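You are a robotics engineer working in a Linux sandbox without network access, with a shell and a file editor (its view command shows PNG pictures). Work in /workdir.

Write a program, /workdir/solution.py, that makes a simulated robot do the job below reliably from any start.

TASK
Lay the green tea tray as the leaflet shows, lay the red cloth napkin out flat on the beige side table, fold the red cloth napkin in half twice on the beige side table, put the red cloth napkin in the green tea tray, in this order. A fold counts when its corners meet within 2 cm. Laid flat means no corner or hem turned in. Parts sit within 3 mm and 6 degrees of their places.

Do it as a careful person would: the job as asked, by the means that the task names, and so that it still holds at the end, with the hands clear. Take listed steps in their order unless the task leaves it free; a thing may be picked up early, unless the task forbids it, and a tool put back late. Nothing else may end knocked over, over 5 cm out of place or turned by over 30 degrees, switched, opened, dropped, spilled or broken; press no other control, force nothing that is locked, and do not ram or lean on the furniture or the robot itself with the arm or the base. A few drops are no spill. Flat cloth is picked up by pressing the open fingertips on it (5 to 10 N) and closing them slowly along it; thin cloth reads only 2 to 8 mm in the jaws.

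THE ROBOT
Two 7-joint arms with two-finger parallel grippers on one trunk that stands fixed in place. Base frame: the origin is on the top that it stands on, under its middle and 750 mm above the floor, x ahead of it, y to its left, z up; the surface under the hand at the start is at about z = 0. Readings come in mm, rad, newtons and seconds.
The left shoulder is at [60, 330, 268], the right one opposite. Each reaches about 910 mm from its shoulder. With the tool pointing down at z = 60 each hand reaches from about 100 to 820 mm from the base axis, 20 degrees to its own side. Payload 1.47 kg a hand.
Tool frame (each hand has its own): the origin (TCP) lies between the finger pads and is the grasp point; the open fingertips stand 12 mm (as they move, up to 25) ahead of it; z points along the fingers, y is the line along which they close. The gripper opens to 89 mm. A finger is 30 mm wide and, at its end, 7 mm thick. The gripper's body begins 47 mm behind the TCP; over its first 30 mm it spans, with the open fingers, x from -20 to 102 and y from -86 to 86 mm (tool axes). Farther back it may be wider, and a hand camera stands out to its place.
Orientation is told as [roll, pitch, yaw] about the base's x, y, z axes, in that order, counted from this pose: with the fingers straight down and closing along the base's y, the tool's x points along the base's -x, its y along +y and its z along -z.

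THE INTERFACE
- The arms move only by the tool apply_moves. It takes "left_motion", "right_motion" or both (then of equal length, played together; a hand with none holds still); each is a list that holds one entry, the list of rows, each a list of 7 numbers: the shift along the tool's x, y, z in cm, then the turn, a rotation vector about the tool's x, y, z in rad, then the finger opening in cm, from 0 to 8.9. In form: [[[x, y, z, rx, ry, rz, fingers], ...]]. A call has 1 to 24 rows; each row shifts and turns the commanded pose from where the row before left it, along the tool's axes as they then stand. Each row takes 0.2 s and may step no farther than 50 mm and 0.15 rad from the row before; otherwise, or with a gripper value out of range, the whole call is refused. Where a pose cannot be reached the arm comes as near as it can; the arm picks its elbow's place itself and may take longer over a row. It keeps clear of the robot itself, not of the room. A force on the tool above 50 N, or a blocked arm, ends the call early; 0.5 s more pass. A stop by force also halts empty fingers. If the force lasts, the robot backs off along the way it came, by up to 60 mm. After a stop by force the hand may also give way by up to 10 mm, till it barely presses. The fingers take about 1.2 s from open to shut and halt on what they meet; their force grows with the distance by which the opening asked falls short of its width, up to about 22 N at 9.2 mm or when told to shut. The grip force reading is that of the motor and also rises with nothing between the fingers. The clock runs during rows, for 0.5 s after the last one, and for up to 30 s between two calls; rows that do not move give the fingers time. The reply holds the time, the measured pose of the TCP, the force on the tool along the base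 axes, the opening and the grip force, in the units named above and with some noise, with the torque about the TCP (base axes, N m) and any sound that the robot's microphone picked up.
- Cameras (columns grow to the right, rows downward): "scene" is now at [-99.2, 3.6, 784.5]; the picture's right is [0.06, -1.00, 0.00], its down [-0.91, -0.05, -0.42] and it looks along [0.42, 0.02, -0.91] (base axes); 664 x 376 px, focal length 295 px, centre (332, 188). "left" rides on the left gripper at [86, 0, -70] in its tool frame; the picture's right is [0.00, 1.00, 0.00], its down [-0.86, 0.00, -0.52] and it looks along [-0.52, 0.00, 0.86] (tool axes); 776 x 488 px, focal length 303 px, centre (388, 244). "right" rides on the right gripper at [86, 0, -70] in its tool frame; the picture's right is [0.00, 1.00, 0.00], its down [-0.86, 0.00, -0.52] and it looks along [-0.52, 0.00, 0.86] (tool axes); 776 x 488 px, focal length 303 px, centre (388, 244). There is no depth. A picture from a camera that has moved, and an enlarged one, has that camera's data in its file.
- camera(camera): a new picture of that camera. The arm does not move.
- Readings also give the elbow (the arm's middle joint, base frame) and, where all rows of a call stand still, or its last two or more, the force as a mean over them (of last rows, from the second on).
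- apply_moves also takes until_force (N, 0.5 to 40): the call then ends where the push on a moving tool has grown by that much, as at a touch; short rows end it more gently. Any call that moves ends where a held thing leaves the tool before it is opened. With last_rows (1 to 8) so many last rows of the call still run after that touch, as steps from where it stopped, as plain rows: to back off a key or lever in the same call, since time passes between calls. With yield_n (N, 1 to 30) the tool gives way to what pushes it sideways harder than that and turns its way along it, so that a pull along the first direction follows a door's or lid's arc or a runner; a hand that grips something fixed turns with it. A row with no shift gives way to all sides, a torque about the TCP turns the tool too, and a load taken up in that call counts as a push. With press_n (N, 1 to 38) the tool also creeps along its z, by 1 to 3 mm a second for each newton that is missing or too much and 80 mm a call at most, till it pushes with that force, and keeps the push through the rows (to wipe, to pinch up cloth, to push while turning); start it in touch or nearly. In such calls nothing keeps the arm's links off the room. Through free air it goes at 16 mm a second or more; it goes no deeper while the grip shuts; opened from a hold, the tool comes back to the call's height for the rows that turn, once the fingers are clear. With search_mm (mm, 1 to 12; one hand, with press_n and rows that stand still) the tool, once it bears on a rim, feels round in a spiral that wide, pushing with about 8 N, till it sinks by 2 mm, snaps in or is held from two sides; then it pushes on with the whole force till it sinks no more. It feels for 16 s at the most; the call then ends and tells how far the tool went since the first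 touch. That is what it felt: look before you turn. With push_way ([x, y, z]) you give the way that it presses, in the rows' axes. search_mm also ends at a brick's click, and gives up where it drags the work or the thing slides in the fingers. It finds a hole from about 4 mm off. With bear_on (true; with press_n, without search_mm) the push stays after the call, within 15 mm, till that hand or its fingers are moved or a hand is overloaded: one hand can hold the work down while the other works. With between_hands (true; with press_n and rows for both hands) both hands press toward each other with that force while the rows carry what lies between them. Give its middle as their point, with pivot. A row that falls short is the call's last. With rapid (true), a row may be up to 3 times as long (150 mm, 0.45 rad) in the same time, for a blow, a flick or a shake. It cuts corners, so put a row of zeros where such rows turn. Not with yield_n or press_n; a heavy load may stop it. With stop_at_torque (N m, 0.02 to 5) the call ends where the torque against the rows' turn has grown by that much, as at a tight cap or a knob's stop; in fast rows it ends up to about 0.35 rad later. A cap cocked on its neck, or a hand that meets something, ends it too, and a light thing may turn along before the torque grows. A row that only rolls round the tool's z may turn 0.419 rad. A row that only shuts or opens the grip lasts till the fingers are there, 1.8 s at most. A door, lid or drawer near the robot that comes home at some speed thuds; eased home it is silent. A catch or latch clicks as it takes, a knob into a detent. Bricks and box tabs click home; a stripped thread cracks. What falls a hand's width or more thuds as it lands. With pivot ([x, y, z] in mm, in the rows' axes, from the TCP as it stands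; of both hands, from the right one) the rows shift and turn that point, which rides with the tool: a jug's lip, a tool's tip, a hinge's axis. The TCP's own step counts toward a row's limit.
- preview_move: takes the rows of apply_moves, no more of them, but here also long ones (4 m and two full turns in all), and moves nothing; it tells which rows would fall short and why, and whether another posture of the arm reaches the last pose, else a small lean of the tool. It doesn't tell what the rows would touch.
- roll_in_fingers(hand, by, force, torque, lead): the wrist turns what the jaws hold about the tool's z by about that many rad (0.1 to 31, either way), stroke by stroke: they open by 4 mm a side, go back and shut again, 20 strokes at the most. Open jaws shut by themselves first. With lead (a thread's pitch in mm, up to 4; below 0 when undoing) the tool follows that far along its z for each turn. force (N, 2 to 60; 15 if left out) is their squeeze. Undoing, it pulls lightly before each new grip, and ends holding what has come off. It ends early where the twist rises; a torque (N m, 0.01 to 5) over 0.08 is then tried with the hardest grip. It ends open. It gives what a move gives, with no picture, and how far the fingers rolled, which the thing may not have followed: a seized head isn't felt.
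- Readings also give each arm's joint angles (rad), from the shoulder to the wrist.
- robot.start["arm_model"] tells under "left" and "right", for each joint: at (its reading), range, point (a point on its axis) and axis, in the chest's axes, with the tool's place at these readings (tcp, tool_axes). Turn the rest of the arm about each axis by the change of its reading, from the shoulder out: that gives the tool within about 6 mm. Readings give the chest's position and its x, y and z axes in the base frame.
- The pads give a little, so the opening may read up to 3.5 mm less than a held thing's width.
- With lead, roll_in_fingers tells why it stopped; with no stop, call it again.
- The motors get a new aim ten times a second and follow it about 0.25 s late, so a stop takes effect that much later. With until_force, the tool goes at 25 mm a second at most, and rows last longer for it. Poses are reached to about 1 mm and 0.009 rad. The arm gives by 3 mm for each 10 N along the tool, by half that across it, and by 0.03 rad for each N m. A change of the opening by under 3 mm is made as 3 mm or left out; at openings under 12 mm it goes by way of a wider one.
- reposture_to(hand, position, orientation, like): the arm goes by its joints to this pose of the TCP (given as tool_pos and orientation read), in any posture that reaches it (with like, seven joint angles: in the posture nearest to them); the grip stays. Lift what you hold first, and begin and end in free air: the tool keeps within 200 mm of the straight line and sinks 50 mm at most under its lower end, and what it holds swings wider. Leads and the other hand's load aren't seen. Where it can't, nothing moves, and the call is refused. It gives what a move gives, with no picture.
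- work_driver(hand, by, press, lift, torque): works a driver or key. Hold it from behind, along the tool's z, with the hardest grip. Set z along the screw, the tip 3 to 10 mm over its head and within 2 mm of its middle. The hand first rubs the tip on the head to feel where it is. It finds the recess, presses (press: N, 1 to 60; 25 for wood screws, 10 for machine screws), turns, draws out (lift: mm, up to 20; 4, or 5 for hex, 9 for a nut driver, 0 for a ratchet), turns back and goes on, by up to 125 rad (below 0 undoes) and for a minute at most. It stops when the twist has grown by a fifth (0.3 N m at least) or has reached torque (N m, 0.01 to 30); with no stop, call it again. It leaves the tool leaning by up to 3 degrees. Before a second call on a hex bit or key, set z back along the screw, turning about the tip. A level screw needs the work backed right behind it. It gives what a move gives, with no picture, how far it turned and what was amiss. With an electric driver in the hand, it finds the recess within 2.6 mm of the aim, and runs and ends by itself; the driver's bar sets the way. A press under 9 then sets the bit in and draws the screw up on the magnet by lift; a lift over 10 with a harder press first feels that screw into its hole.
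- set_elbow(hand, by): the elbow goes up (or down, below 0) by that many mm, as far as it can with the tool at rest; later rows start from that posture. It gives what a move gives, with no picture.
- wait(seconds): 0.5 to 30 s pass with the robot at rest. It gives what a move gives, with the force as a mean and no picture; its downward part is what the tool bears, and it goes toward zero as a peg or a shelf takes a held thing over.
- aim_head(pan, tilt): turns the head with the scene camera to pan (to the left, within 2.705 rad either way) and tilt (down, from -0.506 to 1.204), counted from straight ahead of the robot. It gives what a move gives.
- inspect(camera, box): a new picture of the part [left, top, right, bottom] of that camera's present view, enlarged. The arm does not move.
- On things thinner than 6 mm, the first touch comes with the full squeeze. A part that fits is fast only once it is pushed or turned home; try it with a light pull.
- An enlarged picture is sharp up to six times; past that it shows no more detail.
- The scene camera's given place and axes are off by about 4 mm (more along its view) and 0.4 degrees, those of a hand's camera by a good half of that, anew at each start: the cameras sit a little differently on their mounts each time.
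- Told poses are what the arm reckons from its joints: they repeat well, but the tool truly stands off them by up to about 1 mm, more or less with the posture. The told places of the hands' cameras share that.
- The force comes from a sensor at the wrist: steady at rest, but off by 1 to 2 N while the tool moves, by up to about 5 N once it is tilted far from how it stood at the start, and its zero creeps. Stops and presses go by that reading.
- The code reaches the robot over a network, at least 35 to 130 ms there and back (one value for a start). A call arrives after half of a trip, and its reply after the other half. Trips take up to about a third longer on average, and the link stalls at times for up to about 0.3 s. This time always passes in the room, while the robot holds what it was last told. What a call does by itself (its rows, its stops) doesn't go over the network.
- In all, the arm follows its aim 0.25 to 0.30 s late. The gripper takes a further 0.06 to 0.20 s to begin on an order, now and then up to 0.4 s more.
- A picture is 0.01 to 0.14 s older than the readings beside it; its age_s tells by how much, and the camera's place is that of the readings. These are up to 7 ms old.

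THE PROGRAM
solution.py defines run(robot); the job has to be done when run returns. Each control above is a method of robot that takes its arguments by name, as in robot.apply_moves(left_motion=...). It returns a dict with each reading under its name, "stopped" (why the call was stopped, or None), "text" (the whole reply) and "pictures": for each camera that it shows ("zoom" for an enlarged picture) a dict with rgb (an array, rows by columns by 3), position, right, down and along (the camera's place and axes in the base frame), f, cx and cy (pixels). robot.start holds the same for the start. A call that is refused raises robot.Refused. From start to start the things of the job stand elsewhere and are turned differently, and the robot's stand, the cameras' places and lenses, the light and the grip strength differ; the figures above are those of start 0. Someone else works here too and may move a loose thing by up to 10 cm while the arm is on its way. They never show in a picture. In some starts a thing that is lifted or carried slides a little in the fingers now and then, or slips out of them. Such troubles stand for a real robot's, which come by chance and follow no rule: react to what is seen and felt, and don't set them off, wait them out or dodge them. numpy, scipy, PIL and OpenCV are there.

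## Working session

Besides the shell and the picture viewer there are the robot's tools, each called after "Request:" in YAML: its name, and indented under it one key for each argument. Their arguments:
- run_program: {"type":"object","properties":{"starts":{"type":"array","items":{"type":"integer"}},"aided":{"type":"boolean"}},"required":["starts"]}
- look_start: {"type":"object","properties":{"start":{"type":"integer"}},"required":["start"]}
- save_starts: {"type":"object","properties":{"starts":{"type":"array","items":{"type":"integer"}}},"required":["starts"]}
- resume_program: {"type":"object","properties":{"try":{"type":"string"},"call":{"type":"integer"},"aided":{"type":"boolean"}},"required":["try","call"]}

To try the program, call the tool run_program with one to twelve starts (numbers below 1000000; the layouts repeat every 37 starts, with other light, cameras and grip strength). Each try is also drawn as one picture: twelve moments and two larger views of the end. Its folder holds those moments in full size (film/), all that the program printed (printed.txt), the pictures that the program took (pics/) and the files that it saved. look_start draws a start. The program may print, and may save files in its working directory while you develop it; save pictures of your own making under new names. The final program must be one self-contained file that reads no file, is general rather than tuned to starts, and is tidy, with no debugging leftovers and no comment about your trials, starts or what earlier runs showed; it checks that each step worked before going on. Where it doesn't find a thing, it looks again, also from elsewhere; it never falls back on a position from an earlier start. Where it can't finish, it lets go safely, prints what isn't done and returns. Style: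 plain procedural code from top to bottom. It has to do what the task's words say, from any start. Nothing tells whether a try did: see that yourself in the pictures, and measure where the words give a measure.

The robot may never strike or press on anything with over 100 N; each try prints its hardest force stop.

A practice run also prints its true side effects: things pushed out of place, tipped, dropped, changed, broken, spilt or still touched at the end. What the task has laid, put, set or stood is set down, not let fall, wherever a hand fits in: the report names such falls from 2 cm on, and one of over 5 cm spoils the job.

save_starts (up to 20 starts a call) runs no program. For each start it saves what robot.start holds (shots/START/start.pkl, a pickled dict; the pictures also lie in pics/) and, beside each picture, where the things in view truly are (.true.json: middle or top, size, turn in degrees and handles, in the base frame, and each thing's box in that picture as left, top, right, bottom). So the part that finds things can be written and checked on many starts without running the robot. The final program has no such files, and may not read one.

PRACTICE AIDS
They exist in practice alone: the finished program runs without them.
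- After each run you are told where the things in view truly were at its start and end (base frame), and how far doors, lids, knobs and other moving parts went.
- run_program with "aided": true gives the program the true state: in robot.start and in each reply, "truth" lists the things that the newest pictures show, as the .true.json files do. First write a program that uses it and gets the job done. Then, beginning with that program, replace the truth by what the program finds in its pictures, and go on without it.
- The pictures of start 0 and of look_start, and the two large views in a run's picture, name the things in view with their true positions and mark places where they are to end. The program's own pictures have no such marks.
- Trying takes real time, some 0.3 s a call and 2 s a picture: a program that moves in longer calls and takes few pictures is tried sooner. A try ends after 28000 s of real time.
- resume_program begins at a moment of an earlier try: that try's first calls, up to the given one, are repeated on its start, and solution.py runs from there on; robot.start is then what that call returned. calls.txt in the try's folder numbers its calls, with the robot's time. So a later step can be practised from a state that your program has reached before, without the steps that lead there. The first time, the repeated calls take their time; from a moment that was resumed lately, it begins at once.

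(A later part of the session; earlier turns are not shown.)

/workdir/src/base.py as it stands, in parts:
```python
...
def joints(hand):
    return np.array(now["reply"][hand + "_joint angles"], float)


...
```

View /workdir/runs/076_start16/film.png

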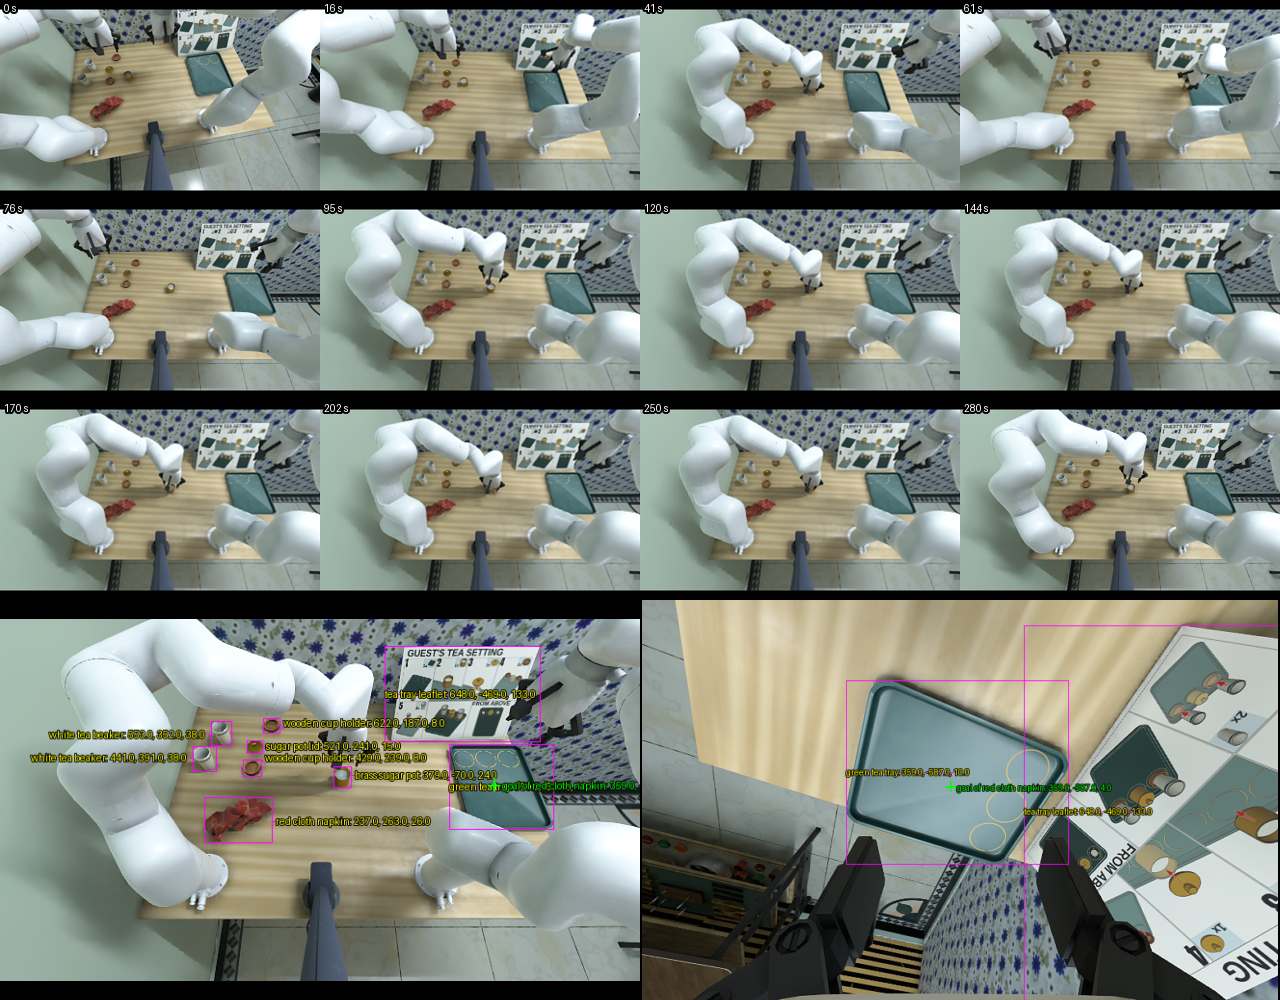

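```bash
cd /workdir; python3 - <<'E'
import json
for s,t0,t1 in ((24,806,846),):
    for l in open(f'runs/076_start{s}/joints.txt'):
        r=json.loads(l)
        if t0<=r[1]<=t1: print(r[0][:5],r[1],r[2],r[3],[round(x,2) for x in r[4]],r[5])
E
grep -h "STOP\|TEXT" runs/076_start{15,17,19,21,22,26,28,29,33}/log.txt | cut -c1-170 | grep -v "held thing left" | head -40; cat src/see.py | sed -n 1,120p
```

```text
apply 807.0 [415.7, 182.3, 35.4] [0.997, 0.0, 3.128] [-0.33, 0.35, 0.26, 2.48, 1.24, 0.98, -1.17] [203.9, 363.9, 526.9]
apply 809.0 [415.6, 181.9, 35.3] [0.997, -0.002, 3.128] [-0.32, 0.35, 0.26, 2.48, 1.24, 0.98, -1.17] [203.9, 363.9, 526.9]
apply 812.3 [415.7, 182.0, 35.4] [0.997, 0.0, 3.128] [-0.32, 0.35, 0.26, 2.48, 1.24, 0.98, -1.17] [203.9, 363.9, 526.9]
apply 813.5 [416.1, 160.6, 70.2] [0.703, 0.003, 3.129] [-0.17, 0.08, 0.34, 2.56, 1.14, 0.75, -0.81] [134.9, 325.0, 556.0]
apply 815.0 [414.8, 99.7, 119.1] [0.201, -0.007, 3.128] [-0.01, -0.04, 0.52, 2.45, 0.33, 0.66, 0.24] [93.1, 304.0, 563.0]
apply 816.4 [415.0, 28.2, 143.5] [-0.3, 0.005, 3.133] [0.24, 0.29, 0.61, 1.96, -0.4, 1.2, 1.03] [174.1, 271.1, 537.2]
apply 817.8 [416.1, -39.5, 106.3] [-0.551, -0.002, 3.127] [0.54, 0.71, 0.56, 1.49, -0.61, 1.57, 1.23] [238.1, 190.8, 461.0]
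apply 819.2 [416.1, -87.2, 60.4] [-0.601, 0.003, 3.131] [0.71, 0.95, 0.49, 1.2, -0.65, 1.66, 1.26] [246.1, 137.9, 400.0]
apply 820.2 [416.1, -117.8, 38.0] [-0.601, 0.003, 3.131] [0.8, 1.1, 0.46, 0.97, -0.66, 1.72, 1.24] [240.1, 109.9, 358.0]
apply 821.6 [415.9, -117.8, 37.7] [-0.601, 0.003, 3.131] [0.8, 1.1, 0.46, 0.97, -0.66, 1.72, 1.24] [240.1, 111.2, 357.9]
apply 824.2 [416.3, -142.8, 148.1] [-0.201, -0.005, 3.131] [0.52, 0.73, 0.67, 1.35, -0.53, 1.4, 1.22] [241.1, 190.0, 459.1]
apply 825.5 [416.2, -83.3, 228.0] [0.0, 0.0, 3.127] [0.16, 0.35, 0.81, 1.71, -0.27, 1.2, 1.03] [185.9, 271.0, 531.2]
repos 827.3 [415.8, -84.0, 227.8] [0.002, 0.003, 3.128] [0.9, 0.25, -0.04, 1.72, 0.01, 1.16, 0.84] [139.1, 234.0, 539.2]
apply 829.1 [428.1, -44.1, 410.1] [-0.002, 0.199, 2.339] [0.81, 0.02, -0.01, 1.55, 0.0, 1.37, -0.01] [101.0, 288.1, 560.0]
repos 830.6 [428.1, -44.3, 409.7] [0.0, 0.199, 2.342] [0.81, 0.02, -0.01, 1.55, 0.0, 1.37, -0.01] [101.0, 288.1, 560.0]
apply 833.6 [408.4, 217.0, 342.1] [0.031, 0.042, 2.869] [0.45, -0.42, -0.12, 2.13, -0.02, 1.39, 0.07] [-2.0, 367.0, 557.1]
apply 835.9 [391.6, 252.0, 359.3] [0.026, 0.033, 2.859] [0.34, -0.49, -0.1, 2.13, -0.02, 1.46, -0.03] [-24.9, 365.0, 551.0]
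repos 836.8 [391.6, 252.2, 359.2] [0.026, 0.033, 2.859] [0.2, -0.49, 0.01, 2.13, 0.03, 1.46, -0.08] [-29.0, 347.1, 552.0]
apply 837.9 [399.5, 304.4, 319.8] [0.002, -0.002, 3.058] [0.12, -0.47, -0.03, 2.22, -0.01, 1.39, 0.01] [-25.0, 342.0, 553.0]
apply 843.8 [399.5, 304.4, 319.7] [0.0, -0.002, 3.056] [0.12, -0.47, -0.03, 2.23, -0.02, 1.39, 0.01] [-25.0, 342.0, 553.0]
apply 845.8 [399.5, 304.3, 319.7] [0.0, 0.0, 3.056] [0.12, -0.47, -0.03, 2.23, -0.02, 1.39, 0.01] [-25.0, 342.0, 553.0]
916 TEXT apply_moves ['right hand out of reach, approached as far as the arm can: row 22 (row 22: the arm would meet the other arm; short by 11.0 mm and 0.052 rad)']
921 STOP apply_moves stopped in row 8 (left hand): the force on the tool passed its limit at 57 N (the readings are from after the stop) (hand on the other arm); the comm
961 STOP apply_moves stopped in row 3 (left hand): the force on the tool passed its limit at 50 N (the readings are from after the stop); the commanded pose is now the me
1020 TEXT apply_moves ['right hand out of reach, approached as far as the arm can: row 5 (row 5: the arm is stretched; short by 35.0 mm and 0.0 rad)']
1021 TEXT apply_moves ['right hand out of reach, approached as far as the arm can: row 1 (row 1: the arm is stretched; short by 13.0 mm and 0.0 rad)']

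# ---------------------------------------------------------------- pictures

def tones(pic):
    """Brightness, redness and yellowness as logarithms, so that shade changes only the first."""
    if "tones" not in pic:
        r, g, b = np.moveaxis(np.log(cv2.GaussianBlur(pic["rgb"].astype(np.float32), (0, 0), 0.7) + 6.0), -1, 0)
        pic["tones"] = np.dstack([(r + g + b) / 3, r - g, g - b])
    return pic["tones"]


def sample(pic, points, image=None):
    """The picture's values at points in space, and whether each of them is in view."""
    image = tones(pic) if image is None else image
    uv = project(pic, points).astype(np.float32) - 0.5
    seen = (uv[..., 0] > 0) & (uv[..., 1] > 0) & (uv[..., 0] < image.shape[1] - 1) & (uv[..., 1] < image.shape[0] - 1)
    flat = uv if uv.ndim == 3 else uv.reshape(1, -1, 2)
    values = cv2.remap(image, flat[..., 0], flat[..., 1], cv2.INTER_LINEAR, borderMode=cv2.BORDER_REPLICATE)
    return values.reshape(uv.shape[:-1] + image.shape[2:]), seen


def mesh(lo, hi, cell, z):
    x, y = np.meshgrid(np.arange(lo[0], hi[0], cell), np.arange(lo[1], hi[1], cell), indexing="ij")
    return np.dstack([x, y, np.full_like(x, z)])


def hoops(centre, radii, count=48, axes=np.eye(3)):
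    """Points on circles round a centre, as an array of radii by angles by 3."""
    a = np.arange(count) * 2 * np.pi / count
    out = np.outer(np.cos(a), axes[:, 0]) + np.outer(np.sin(a), axes[:, 1])
    return np.asarray(centre, float) + np.asarray(radii, float)[:, None, None] * out


def roundness(pic, grid, cell, radius):
    """For each cell of a level grid, how well the picture's edges form a circle round it."""
    values, seen = sample(pic, grid)
    values = cv2.GaussianBlur(values * np.float32([1, 2.5, 1.5]), (0, 0), 0.7)
    slope = (cv2.Sobel(values, -1, 0, 1) + 1j * cv2.Sobel(values, -1, 1, 0)) / (8 * cell)
    field = (slope ** 2).sum(-1) / ((abs(slope) ** 2).sum(-1) + 0.02 ** 2) * seen
    n = int(radius / cell) + 3
    offset = (np.arange(-n, n + 1)[:, None] + 1j * np.arange(-n, n + 1)) * cell
    weight = np.exp(-0.5 * ((abs(offset) - radius) / cell) ** 2)
    kernel = weight / weight.sum() * np.exp(2j * np.angle(offset))
    return sum(cv2.filter2D(part(field).astype(np.float32), -1, part(kernel), borderType=cv2.BORDER_CONSTANT) for part in (np.real, np.imag))


def peaks(score, floor, reach):
    top = (score == ndimage.maximum_filter(score, reach)) & (score > floor)
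    return sorted(map(tuple, np.argwhere(top)), key=lambda i: -score[i])


def wood_tone(pic):
    """Redness and yellowness of the table in this camera; all other colours are judged against it."""
    values, seen = sample(pic, mesh((100, -250), (650, 480), 8.0, 0.0))
    known = now["wood"].get(pic["camera"])
    centre, spread = (np.array([0.08, 0.28]), np.array([0.17, 0.18])) if known is None else (known, np.array([0.05, 0.07]))
    for _ in range(4):
        near = seen & (abs(values[..., 1:] - centre) < spread).all(-1) & (values[..., 0] > 4.2) & (values[..., 0] < 5.45)
        if near.sum() < 400:
            break
        centre, spread = np.median(values[near][:, 1:], 0), np.array([0.06, 0.08])
        now["wood"][pic["camera"]] = centre
    return centre


def tints(pic):
    """Brightness, and redness and yellowness beyond those of the table."""
    if "tints" not in pic:
        pic["tints"] = (tones(pic) - [0.0, *wood_tone(pic)]).astype(np.float32)
    return pic["tints"]


def rim_profiles(pic, centre, axes, rims):
    """Along short spokes across a thing's rims: the points, and how clear an edge lies at each (0 to 1)."""
    if "soft" not in pic:
        pic["soft"] = cv2.GaussianBlur(pic["rgb"].astype(np.float32), (0, 0), 0.7)
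    points = np.hstack([hoops(centre + axes[:, 2] * height, radius + SPOKE, 72, axes) for radius, height in rims])
    values, seen = sample(pic, points, pic["soft"])
    slope = ndimage.gaussian_filter1d(np.linalg.norm(np.gradient(values, SPOKE, axis=0), axis=-1), 1.5, axis=0)
    crest = (slope == ndimage.maximum_filter1d(slope, 7, axis=0)) & seen.all(0)
    crest[[0, -1]] = False
    return points, crest * slope ** 2 / (slope ** 2 + 10.0 ** 2 + 0.1 * slope.max(0) ** 2)


def rim_edges(pic, centre, axes, rims, window):
    """Pixels of the edges close to a thing's rims, each with its rim's radius and height."""
    points, clear = rim_profiles(pic, centre, axes, rims)
    merit = clear * np.exp(-0.5 * (SPOKE / window) ** 2)[:, None]
    best, spoke = merit.argmax(0), np.arange(merit.shape[1])
    return np.hstack([project(pic, points[best, spoke]), np.repeat(rims, 72, axis=0)])[merit[best, spoke] > 0.1]


def rim_misfit(pic, edges, centre, axes):
    d = rays(pic, edges[:, :2]) @ axes
    origin = (pic["position"] - centre) @ axes
    hit = origin[:2] + d[:, :2] * ((edges[:, 3] - origin[2]) / d[:, 2])[:, None]
    return np.linalg.norm(hit, axis=1) - edges[:, 2]


def fit_rims(pic, rims, centre, axes=np.eye(3)):
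    """The foot of a round thing that is within 4 mm of centre, and the share of its rims that was seen."""
    _, clear = rim_profiles(pic, centre, axes, rims)
    clear = ndimage.gaussian_filter1d(clear, 3.0, axis=0)
    shifts = mesh((-4, -4), (4.1, 4.1), 0.25, 0.0).reshape(-1, 3)
    along = shifts @ np.tile(hoops(np.zeros(3), [1.0], 72)[0], (len(rims), 1)).T
    index = np.rint(np.interp(along, SPOKE, np.arange(len(SPOKE)))).astype(int)
    centre = centre + axes @ shifts[clear[index, np.arange(clear.shape[1])].sum(1).argmax()]
    edges = rim_edges(pic, centre, axes, rims, 0.6)
    if len(edges) < 15:
        return centre, 0.0
    fit = least_squares(lambda q: rim_misfit(pic, edges, centre + axes[:, :2] @ q, axes), np.zeros(2), loss="cauchy", f_scale=0.3)
    return centre + axes[:, :2] @ fit.x, (abs(fit.fun) < 0.45).sum() / clear.shape[1]


def looks_like(pic, kind, foot):
    """Whether the colours on a round shape are those of this kind of part."""
    top = foot + [0, 0, PARTS[kind]["rims"][0][1]]
    (_, red, yellow), (_, rim_red, rim_yellow) = (np.median(sample(pic, hoops(top, radii), tints(pic))[0].reshape(-1, 3), 0) for radii in ([5, 9, 13], [25, 26]))
    if kind == "holder":
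        return 0.11 < red < 0.35 and -0.03 < yellow < 0.3 and 0.1 < rim_red < 0.3
```

```bash
cd /workdir; python3 - <<'E'
import json
for s,t0,t1 in ((19,908,923),(21,940,963)):
    for l in open(f'runs/076_start{s}/joints.txt'):
        r=json.loads(l)
        if t0<=r[1]<=t1: print(s,r[0][:5],r[1],'L',[round(x) for x in r[2]],round(r[3][2],2),[round(x) for x in r[5]],'R',[round(x) for x in r[8]],round(r[9][2],2),[round(x) for x in r[11]],r[7],r[13])
E
grep -n "^9[0-2]" runs/076_start19/log.txt | cut -c1-250;  grep -n "^9[2-6]" runs/076_start21/log.txt | cut -c1-250; sed -n 120,233p src/see.py; cat mock.py
```

```text
19 apply 910.9 L [310, 162, 120] -1.92 [-42, 299, 546] R [329, -471, 321] 1.55 [-78, -350, 531] 42.0 42.0
19 apply 916.2 L [307, 170, 114] -1.9 [-46, 303, 545] R [335, 77, 135] -1.94 [119, -247, 548] 42.0 42.0
19 apply 917.6 L [310, 162, 120] -1.93 [-42, 299, 546] R [500, 54, 134] -1.93 [190, -205, 505] 42.0 42.0
19 apply 919.0 L [310, 162, 120] -1.93 [-42, 299, 546] R [479, -3, 164] -1.93 [156, -247, 537] 42.0 42.0
19 apply 921.0 L [319, 176, 115] -1.82 [-24, 297, 552] R [421, 123, 119] -1.67 [175, -194, 507] 42.0 42.0
19 apply 922.4 L [320, 175, 115] -1.83 [-23, 297, 552] R [412, 64, 152] -1.67 [147, -237, 537] 44.8 42.0
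21 apply 940.6 L [198, 121, 26] -2.1 [25, 333, 564] R [366, -12, 48] -2.31 [149, -255, 542] 42.2 41.5
21 apply 943.3 L [198, 121, 26] -2.1 [25, 333, 564] R [367, -11, 26] -2.31 [163, -245, 534] 42.2 41.5
21 apply 944.5 L [199, 121, 25] -2.09 [27, 331, 564] R [367, -11, 25] -2.31 [163, -245, 534] 42.5 42.2
21 apply 946.5 L [212, 111, 28] -2.09 [37, 322, 565] R [356, -1, 27] -2.31 [160, -243, 535] 13.6 13.6
21 apply 948.3 L [212, 110, 28] -2.1 [37, 322, 565] R [356, -1, 26] -2.31 [160, -243, 535] 10.9 5.1
21 apply 953.9 L [213, 109, 28] -2.1 [37, 322, 565] R [356, -1, 26] -2.31 [160, -243, 535] 9.2 5.1
21 apply 955.3 L [213, 109, 28] -2.1 [37, 322, 565] R [355, 0, 27] -2.31 [159, -243, 535] 9.2 6.8
21 apply 956.5 L [213, 109, 28] -2.1 [37, 322, 565] R [356, 0, 26] -2.32 [160, -242, 534] 9.2 2.4
21 apply 957.4 L [211, 112, 33] -2.09 [29, 329, 564] R [353, -2, 30] -2.32 [157, -245, 536] 7.1 2.4
21 apply 959.1 L [211, 111, 174] -2.1 [-71, 412, 523] R [354, -2, 174] -2.32 [87, -296, 563] 6.8 2.4
21 apply 961.0 L [292, 129, 213] -2.49 [-30, 392, 545] R [380, -31, 212] -2.71 [76, -308, 564] 2.7 2.4
21 apply 963.0 L [292, 130, 60] -2.49 [51, 328, 566] R [379, -31, 60] -2.71 [144, -266, 546] 2.7 2.4
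122:908   == view open 0.75 top 31.0 [[334, 414, 1], [291, 184, 1], [536, 139, 1], [616, 353, 1]] sides [233, 249, 228, 288] diag [341, 366]
123:908   saw 0.73 [313.24 263.02] 0.88 0 [([270, 163], 83, 0.9), ([615, 353], 95, 1.0), ([336, 412], 98, 0.3), ([566, 105], 122, 0.5)]
124:908 SPREAD_BY_HEM 5.24 [(array([310.33, 162.15]), 'corner', np.float32(0.35)), (array([547.53, 121.86]), 'cloth', -0.25)]
125:908 lane [250.   285.01] 2.74 (347.79999999999995, 305) free, lies, suits 2.12 10.77 -2.56
126:911 closer left [-3.  -1.5] 0.09
127:916 TEXT apply_moves ['right hand out of reach, approached as far as the arm can: row 22 (row 22: the arm would meet the other arm; short by 11.0 mm and 0.052 rad)']
128:921 STOP apply_moves stopped in row 8 (left hand): the force on the tool passed its limit at 57 N (the readings are from after the stop) (hand on the other arm); the commanded pose is now the measured one
129:924 closer right [-1.5 -1.5] 0.08
118:924   == view open 0.74 top 28.0 [[517, 173, 1], [303, 331, 9], [215, 115, 1], [367, -17, 1]] sides [266, 233, 201, 242] diag [307, 353]
119:924   saw 0.72 [309.66 261.95] 0.89 0 [([300, 333], 102, 0.7), ([358, -28], 112, 0.2), ([531, 159], 118, 0.2)]
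120:924 SPREAD_BY_HEM 5.2 [(array([199.82, 124.75]), 'cloth', -0.0), (array([371.12,  -9.62]), 'cloth', -0.25)]
121:924 lane [240.   236.04] 2.47 (325.6, 305) free, lies, suits 5.05 -33.78 9.24
122:929 closer left [-1.5 -3. ] 0.09
123:936 closer right [-4.5 -1.5] 0.07
124:957 pinch {'left': (7.1, 27.8, 42.0), 'right': (2.4, 23.9, 42.0)}
125:961 STOP apply_moves stopped in row 3 (left hand): the force on the tool passed its limit at 50 N (the readings are from after the stop); the commanded pose is now the measured one
126:961 GIVE UP [2.7, 2.4]
        return 0.11 < red < 0.35 and -0.03 < yellow < 0.3 and 0.1 < rim_red < 0.3
    if kind == "lid":
        return yellow > 0.38 and red < 0.3
    if kind == "pot":
        wall_yellow = np.percentile(sample(pic, hoops(top, [23]), tints(pic))[0][..., 2], 75)
        return red < 0.0 and yellow < 0.0 and (rim_yellow > 0.03 or wall_yellow > 0.25)
    return red < -0.02 and yellow < -0.04 and -0.22 < rim_red < -0.02 and rim_yellow < -0.05


def find_parts(pic, kinds, lo, hi, z=0.0):
    """The upright parts whose feet are at height z within an area, best first."""
    found = []
    for kind in kinds:
        rims = PARTS[kind]["rims"]
        grid = mesh(np.asarray(lo) - 36, np.asarray(hi) + 36, 1.5, z + rims[0][1])
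        score = np.mean([roundness(pic, grid, 1.5, r) for r, _ in rims], 0)
        found += [(score[c], kind, grid[c]) for c in peaks(score, 0.5, 21)[:12] if looks_like(pic, kind, at(grid[c], z))]
    parts, sights = [], []
    for score, kind, top in sorted(found, key=lambda f: -f[0]):
        if all(np.linalg.norm(on_plane(pic, pixel, top[2]) - top) > 25 for pixel in sights):
            sights.append(project(pic, top))
            parts.append({"kind": kind, "foot": fit_rims(pic, PARTS[kind]["rims"], at(top, z))[0], "score": score})
    return parts


def find_near(pic, kind, foot, span):
    """The foot of an upright part that is known to stand within a span of a point, or None."""
    rims = PARTS[kind]["rims"]
    grid = mesh(foot[:2] - span - 36, foot[:2] + span + 36, 1.5, foot[2] + rims[0][1])
    score = np.mean([roundness(pic, grid, 1.5, r) for r, _ in rims], 0)
    best = peaks(score * (np.linalg.norm(grid[..., :2] - foot[:2], axis=-1) < span), 0.6, 21)
    return fit_rims(pic, rims, at(grid[best[0]], foot[2]))[0] if best else None


def disc(radius):
    n = int(radius)
    return (np.hypot(*np.mgrid[-n:n + 1, -n:n + 1]) <= radius + 0.3).astype(np.uint8)


def blobs(mask):
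    """The connected patches of a mask, largest first."""
    labels, count = ndimage.label(mask)
    sizes = np.bincount(labels.ravel(), minlength=count + 1)[1:]
    return [labels == i + 1 for i in np.argsort(-sizes)[:6]]


def is_wood(values):
    return (abs(values[..., 1]) < 0.06) & (values[..., 2] > -0.085) & (values[..., 2] < 0.2)


def table_and_tray(pic):
    """From a wide view: the table's least and greatest x and y, and about where the tray is (None if unseen)."""
    grid = mesh((-200, -900), (1000, 950), 5.0, 0.0)
    values, seen = sample(pic, grid, tints(pic))
    red, yellow = values[..., 1], values[..., 2]
    top = blobs(cv2.morphologyEx((seen & is_wood(values)).astype(np.uint8), cv2.MORPH_OPEN, disc(3)))
    if not top:
        return None, None
    lo, hi = np.percentile(grid[top[0]][:, :2], [0.2, 99.8], axis=0)
    green = seen & (red < -0.2) & (yellow > -0.55) & (yellow < 0.0) & (grid[..., 0] < hi[0] - 40) & (grid[..., 1] < hi[1] - 40)
    trays = [b for b in blobs(cv2.morphologyEx(green.astype(np.uint8), cv2.MORPH_OPEN, disc(10))) if 800 < b.sum() < 5000]
    return (lo, hi), (np.percentile(grid[trays[0]][:, :2], [1, 99], axis=0).mean(0) if trays else None)


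def leaflet_corner(pic):
    """The left end of the foot of the leaflet, which stands behind the tray."""
    far, left = now["table"][1]
    grid = mesh((far - 165, left - 830), (far - 135, left - 560), 5.0, 15.0)
    covered = ~is_wood(sample(pic, grid, tints(pic))[0])
    return np.array([far - 165, max(grid[0, covered.mean(0) > 0.5, 1], default=left - 630) + 10])


def ring_feet(row):
    """The three rings' middles, right to left, for a row given as x, y and the way that the tray's far end points."""
    return [at(row[:2] + k * RING_PITCH * heading(row[2] + np.pi / 2), TRAY_FLOOR) for k in (-1, 0, 1)]


def find_rings(pic, near):
    """The row of three gold rings within 250 mm of a point, or None."""
    grid = mesh(near - 250, near + 250, 1.5, TRAY_FLOOR)
    score = roundness(pic, grid, 1.5, 35.6)
    spots = [fit_rims(pic, RING, grid[c])[0][:2] for c in peaks(score, 0.42, 21)[:10]]
    for middle in spots:
        for left in spots:
            if abs(np.linalg.norm(left - middle) - RING_PITCH) < 6 and left[1] > middle[1]:
                if any(np.linalg.norm(2 * middle - left - right) < 8 for right in spots):
                    return np.array([*middle, np.arctan2(*(left - middle)[::-1]) - np.pi / 2])
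    return None


def remounted(pic, mount):
    """The picture with its camera shifted and turned, in its own axes, by a small correction."""
    axes = np.column_stack([pic["right"], pic["down"], pic["along"]])
    right, down, along = (axes @ rot(mount[3:])).T
    return {**pic, "position": pic["position"] + axes @ mount[:3], "right": right, "down": down, "along": along}


def calibrate(views, rows):
    """The camera's correction and the row of rings that make several views of the rings agree, and the misfit."""
    def misfit(q, edges):
        feet = ring_feet(q[6:])
        errors = [rim_misfit(remounted(pic, q[:6]), e, feet[k], np.eye(3)) for pic, k, e in edges]
        return np.concatenate(errors + [q[:6] / [5, 5, 5, 0.008, 0.008, 0.008]])

    q = np.r_[np.zeros(6), np.mean(rows, 0)]
    for _ in range(3):
        edges = []
        for pic, row in zip(views, rows):
            seen = remounted(pic, q[:6])
            edges += [(pic, k, rim_edges(seen, fit_rims(seen, RING, foot)[0], np.eye(3), RING, 0.6)) for k, foot in enumerate(ring_feet(row))]
        q = least_squares(misfit, q, args=(edges,), loss="soft_l1", f_scale=0.3, x_scale=[1, 1, 1, 0.005, 0.005, 0.005, 1, 1, 0.01]).x
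        rows = [q[6:]] * len(views)
    return q[:6], q[6:], np.median(abs(misfit(q, edges)))

import sys, pickle, glob, os, numpy as np
os.makedirs('/tmp/mock', exist_ok=True)
src = open('/workdir/solution.py').read()
G = {}
exec(compile(src, 'solution.py', 'exec'), G)
globals().update({k: v for k, v in G.items() if not k.startswith('__')})
import re
if 'ARM' not in G: exec(re.search(r'^ARM = .*$', open('/workdir/src/dev.py').read(), re.M).group(0))
class Mock:
    class Refused(Exception): pass
    def __init__(s, layers=1.9):
        s.q = {h: np.array(ARM[h]['at']) for h in HANDS}; s.w = {h: 89.0 for h in HANDS}; s.t = 0; s.layers = layers; s.log = []
        now.update(arm=ARM, chest=np.array([0, 0, 268.]))
        s.pose = {h: skeleton(h, s.q[h])[2:] for h in HANDS}
        s.start = s.reply()
    def reply(s, stopped=None):
        r = {'clock': s.t, 'stopped': stopped, 'text': ''}
        for h in HANDS:
            p, A = s.pose[h]
            r.update({h + '_tool_pos': list(p), h + '_orientation': list(Rotation.from_matrix(A @ DOWN).as_euler('xyz')), h + '_gripper_width': max(s.w[h], s.layers), h + '_grip_force': 22.0,
                      h + '_wrist_force': [0, 0, 0], h + '_joint angles': list(s.q[h]), h + '_elbow': list(skeleton(h, s.q[h])[0][3])})
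        return r
    def apply_moves(s, left_motion=None, right_motion=None, until_force=None, press_n=None, push_way=None):
        ms = {h: m[0] for h, m in (('left', left_motion), ('right', right_motion)) if m}
        for k in range(len(next(iter(ms.values())))):
            for h, rows in ms.items():
                row = np.array(rows[k]); p, A = s.pose[h]
                assert np.linalg.norm(row[:3]) <= 5.001 and np.linalg.norm(row[3:6]) <= 0.1501 and 0 <= row[6] <= 8.9001, row
                p, A = p + A @ row[:3] * 10, A @ rot(row[3:6]); p[2] = max(p[2], 25.0 * -A[2, 2])
                for _ in range(3): s.q[h] = follow(h, s.q[h], p, A)
                s.pose[h] = p, A; s.w[h] = row[6] * 10
            s.t += 0.2; s.log.append({h: (s.q[h].copy(), s.pose[h][0].copy(), s.w[h]) for h in HANDS})
            if until_force == 2.5 and k == 1: break
        s.t += 0.5
        return s.reply()
    def reposture_to(s, hand, position, orientation, like=None):
        s.q[hand] = np.array(like); s.pose[hand] = np.array(position), Rotation.from_euler('xyz', orientation).as_matrix() @ DOWN; s.t += 1.3
        return s.reply()
def setup(tray, layers=1.9):
    m = Mock(layers)
    now.update(robot=m, reply=m.start, grip={h: OPEN for h in HANDS}, parts=[], cloth=[], folds=[], creases=[], held=[], tried=[])
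    now['table'] = np.array([tray[0] - 415.0, tray[1] - 260]), np.array([tray[0] + 362.0, tray[1] + 915])
    now['row'] = np.array([tray[0] + 107.5, tray[1], 0.0])
    now['laid'] = []; now['leaflet'] = np.array([tray[0] + 197., tray[1] + (185 if tray[1] > -300 else 280)])
    now['laid'] = [{'kind': k, 'ring': r, 'foot': seat(k, r), 'off': np.zeros(2)} for k, r in SETTING]
    for h, p in (('right', [330, -470, 320.]), ('left', [400, 200, 400.])):
        go(h, p=at(position(h), 300.)); travel(h, np.array(p), azimuth(h, p) + np.pi)
    m.log.clear(); m.t = 0
    return m
for n in ('keep', 'film', 'leaves', 'saw', 'note'): G[n] = lambda *a, **k: None
G['picture'] = lambda c: None
def use(shape):
    def hover(hand, xy, yaw, gap):
        rise(hand, 110.0); travel(hand, at(xy, 120.0), yaw, then=[{'p': at(xy, 27.0)}], grip=gap); return shape
    G['hover'] = hover
def load_shape(f):
    sh = pickle.load(open(f, 'rb'))['shape']; return {**sh, 'patch': sh['patch'].astype('f'), 'stripes': sh['stripes'].astype('f')}
exec(re.search(r'def balls.*?(?=def lean_to)', open('/workdir/kin2.py').read(), re.S).group(0))
def audit(m):
    gap = wall = lim = 1e9
    for s in m.log[::2]:
        a, b = balls('left', s['left'][0], s['left'][2]), balls('right', s['right'][0], s['right'][2])
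        D = np.linalg.norm(a[:, None, :3] - b[None, :, :3], axis=-1) - a[:, None, 3] - b[None, :, 3]
        if D.min() < gap:
            i, j = np.unravel_index(D.argmin(), D.shape); gap = D.min(); where = f" L{s['left'][1].round()} R{s['right'][1].round()} {a[i].round()} {b[j].round()}"
        pts, piv, _, _ = skeleton('left', s['left'][0]); wall = min(wall, now['table'][1][1] - (pts[3][1] + 78 * piv[3][1] + 48))
        for h in HANDS:
            r = np.array(ARM[h]['range']); lim = min(lim, (s[h][0] - r[:, 0]).min(), (r[:, 1] - s[h][0]).min())
    return f'arms {gap:.0f} wall {wall:.0f} joint {lim:.2f} t {m.t:.0f}' + (where if gap < 20 else '')
os.chdir('/tmp/mock')
```

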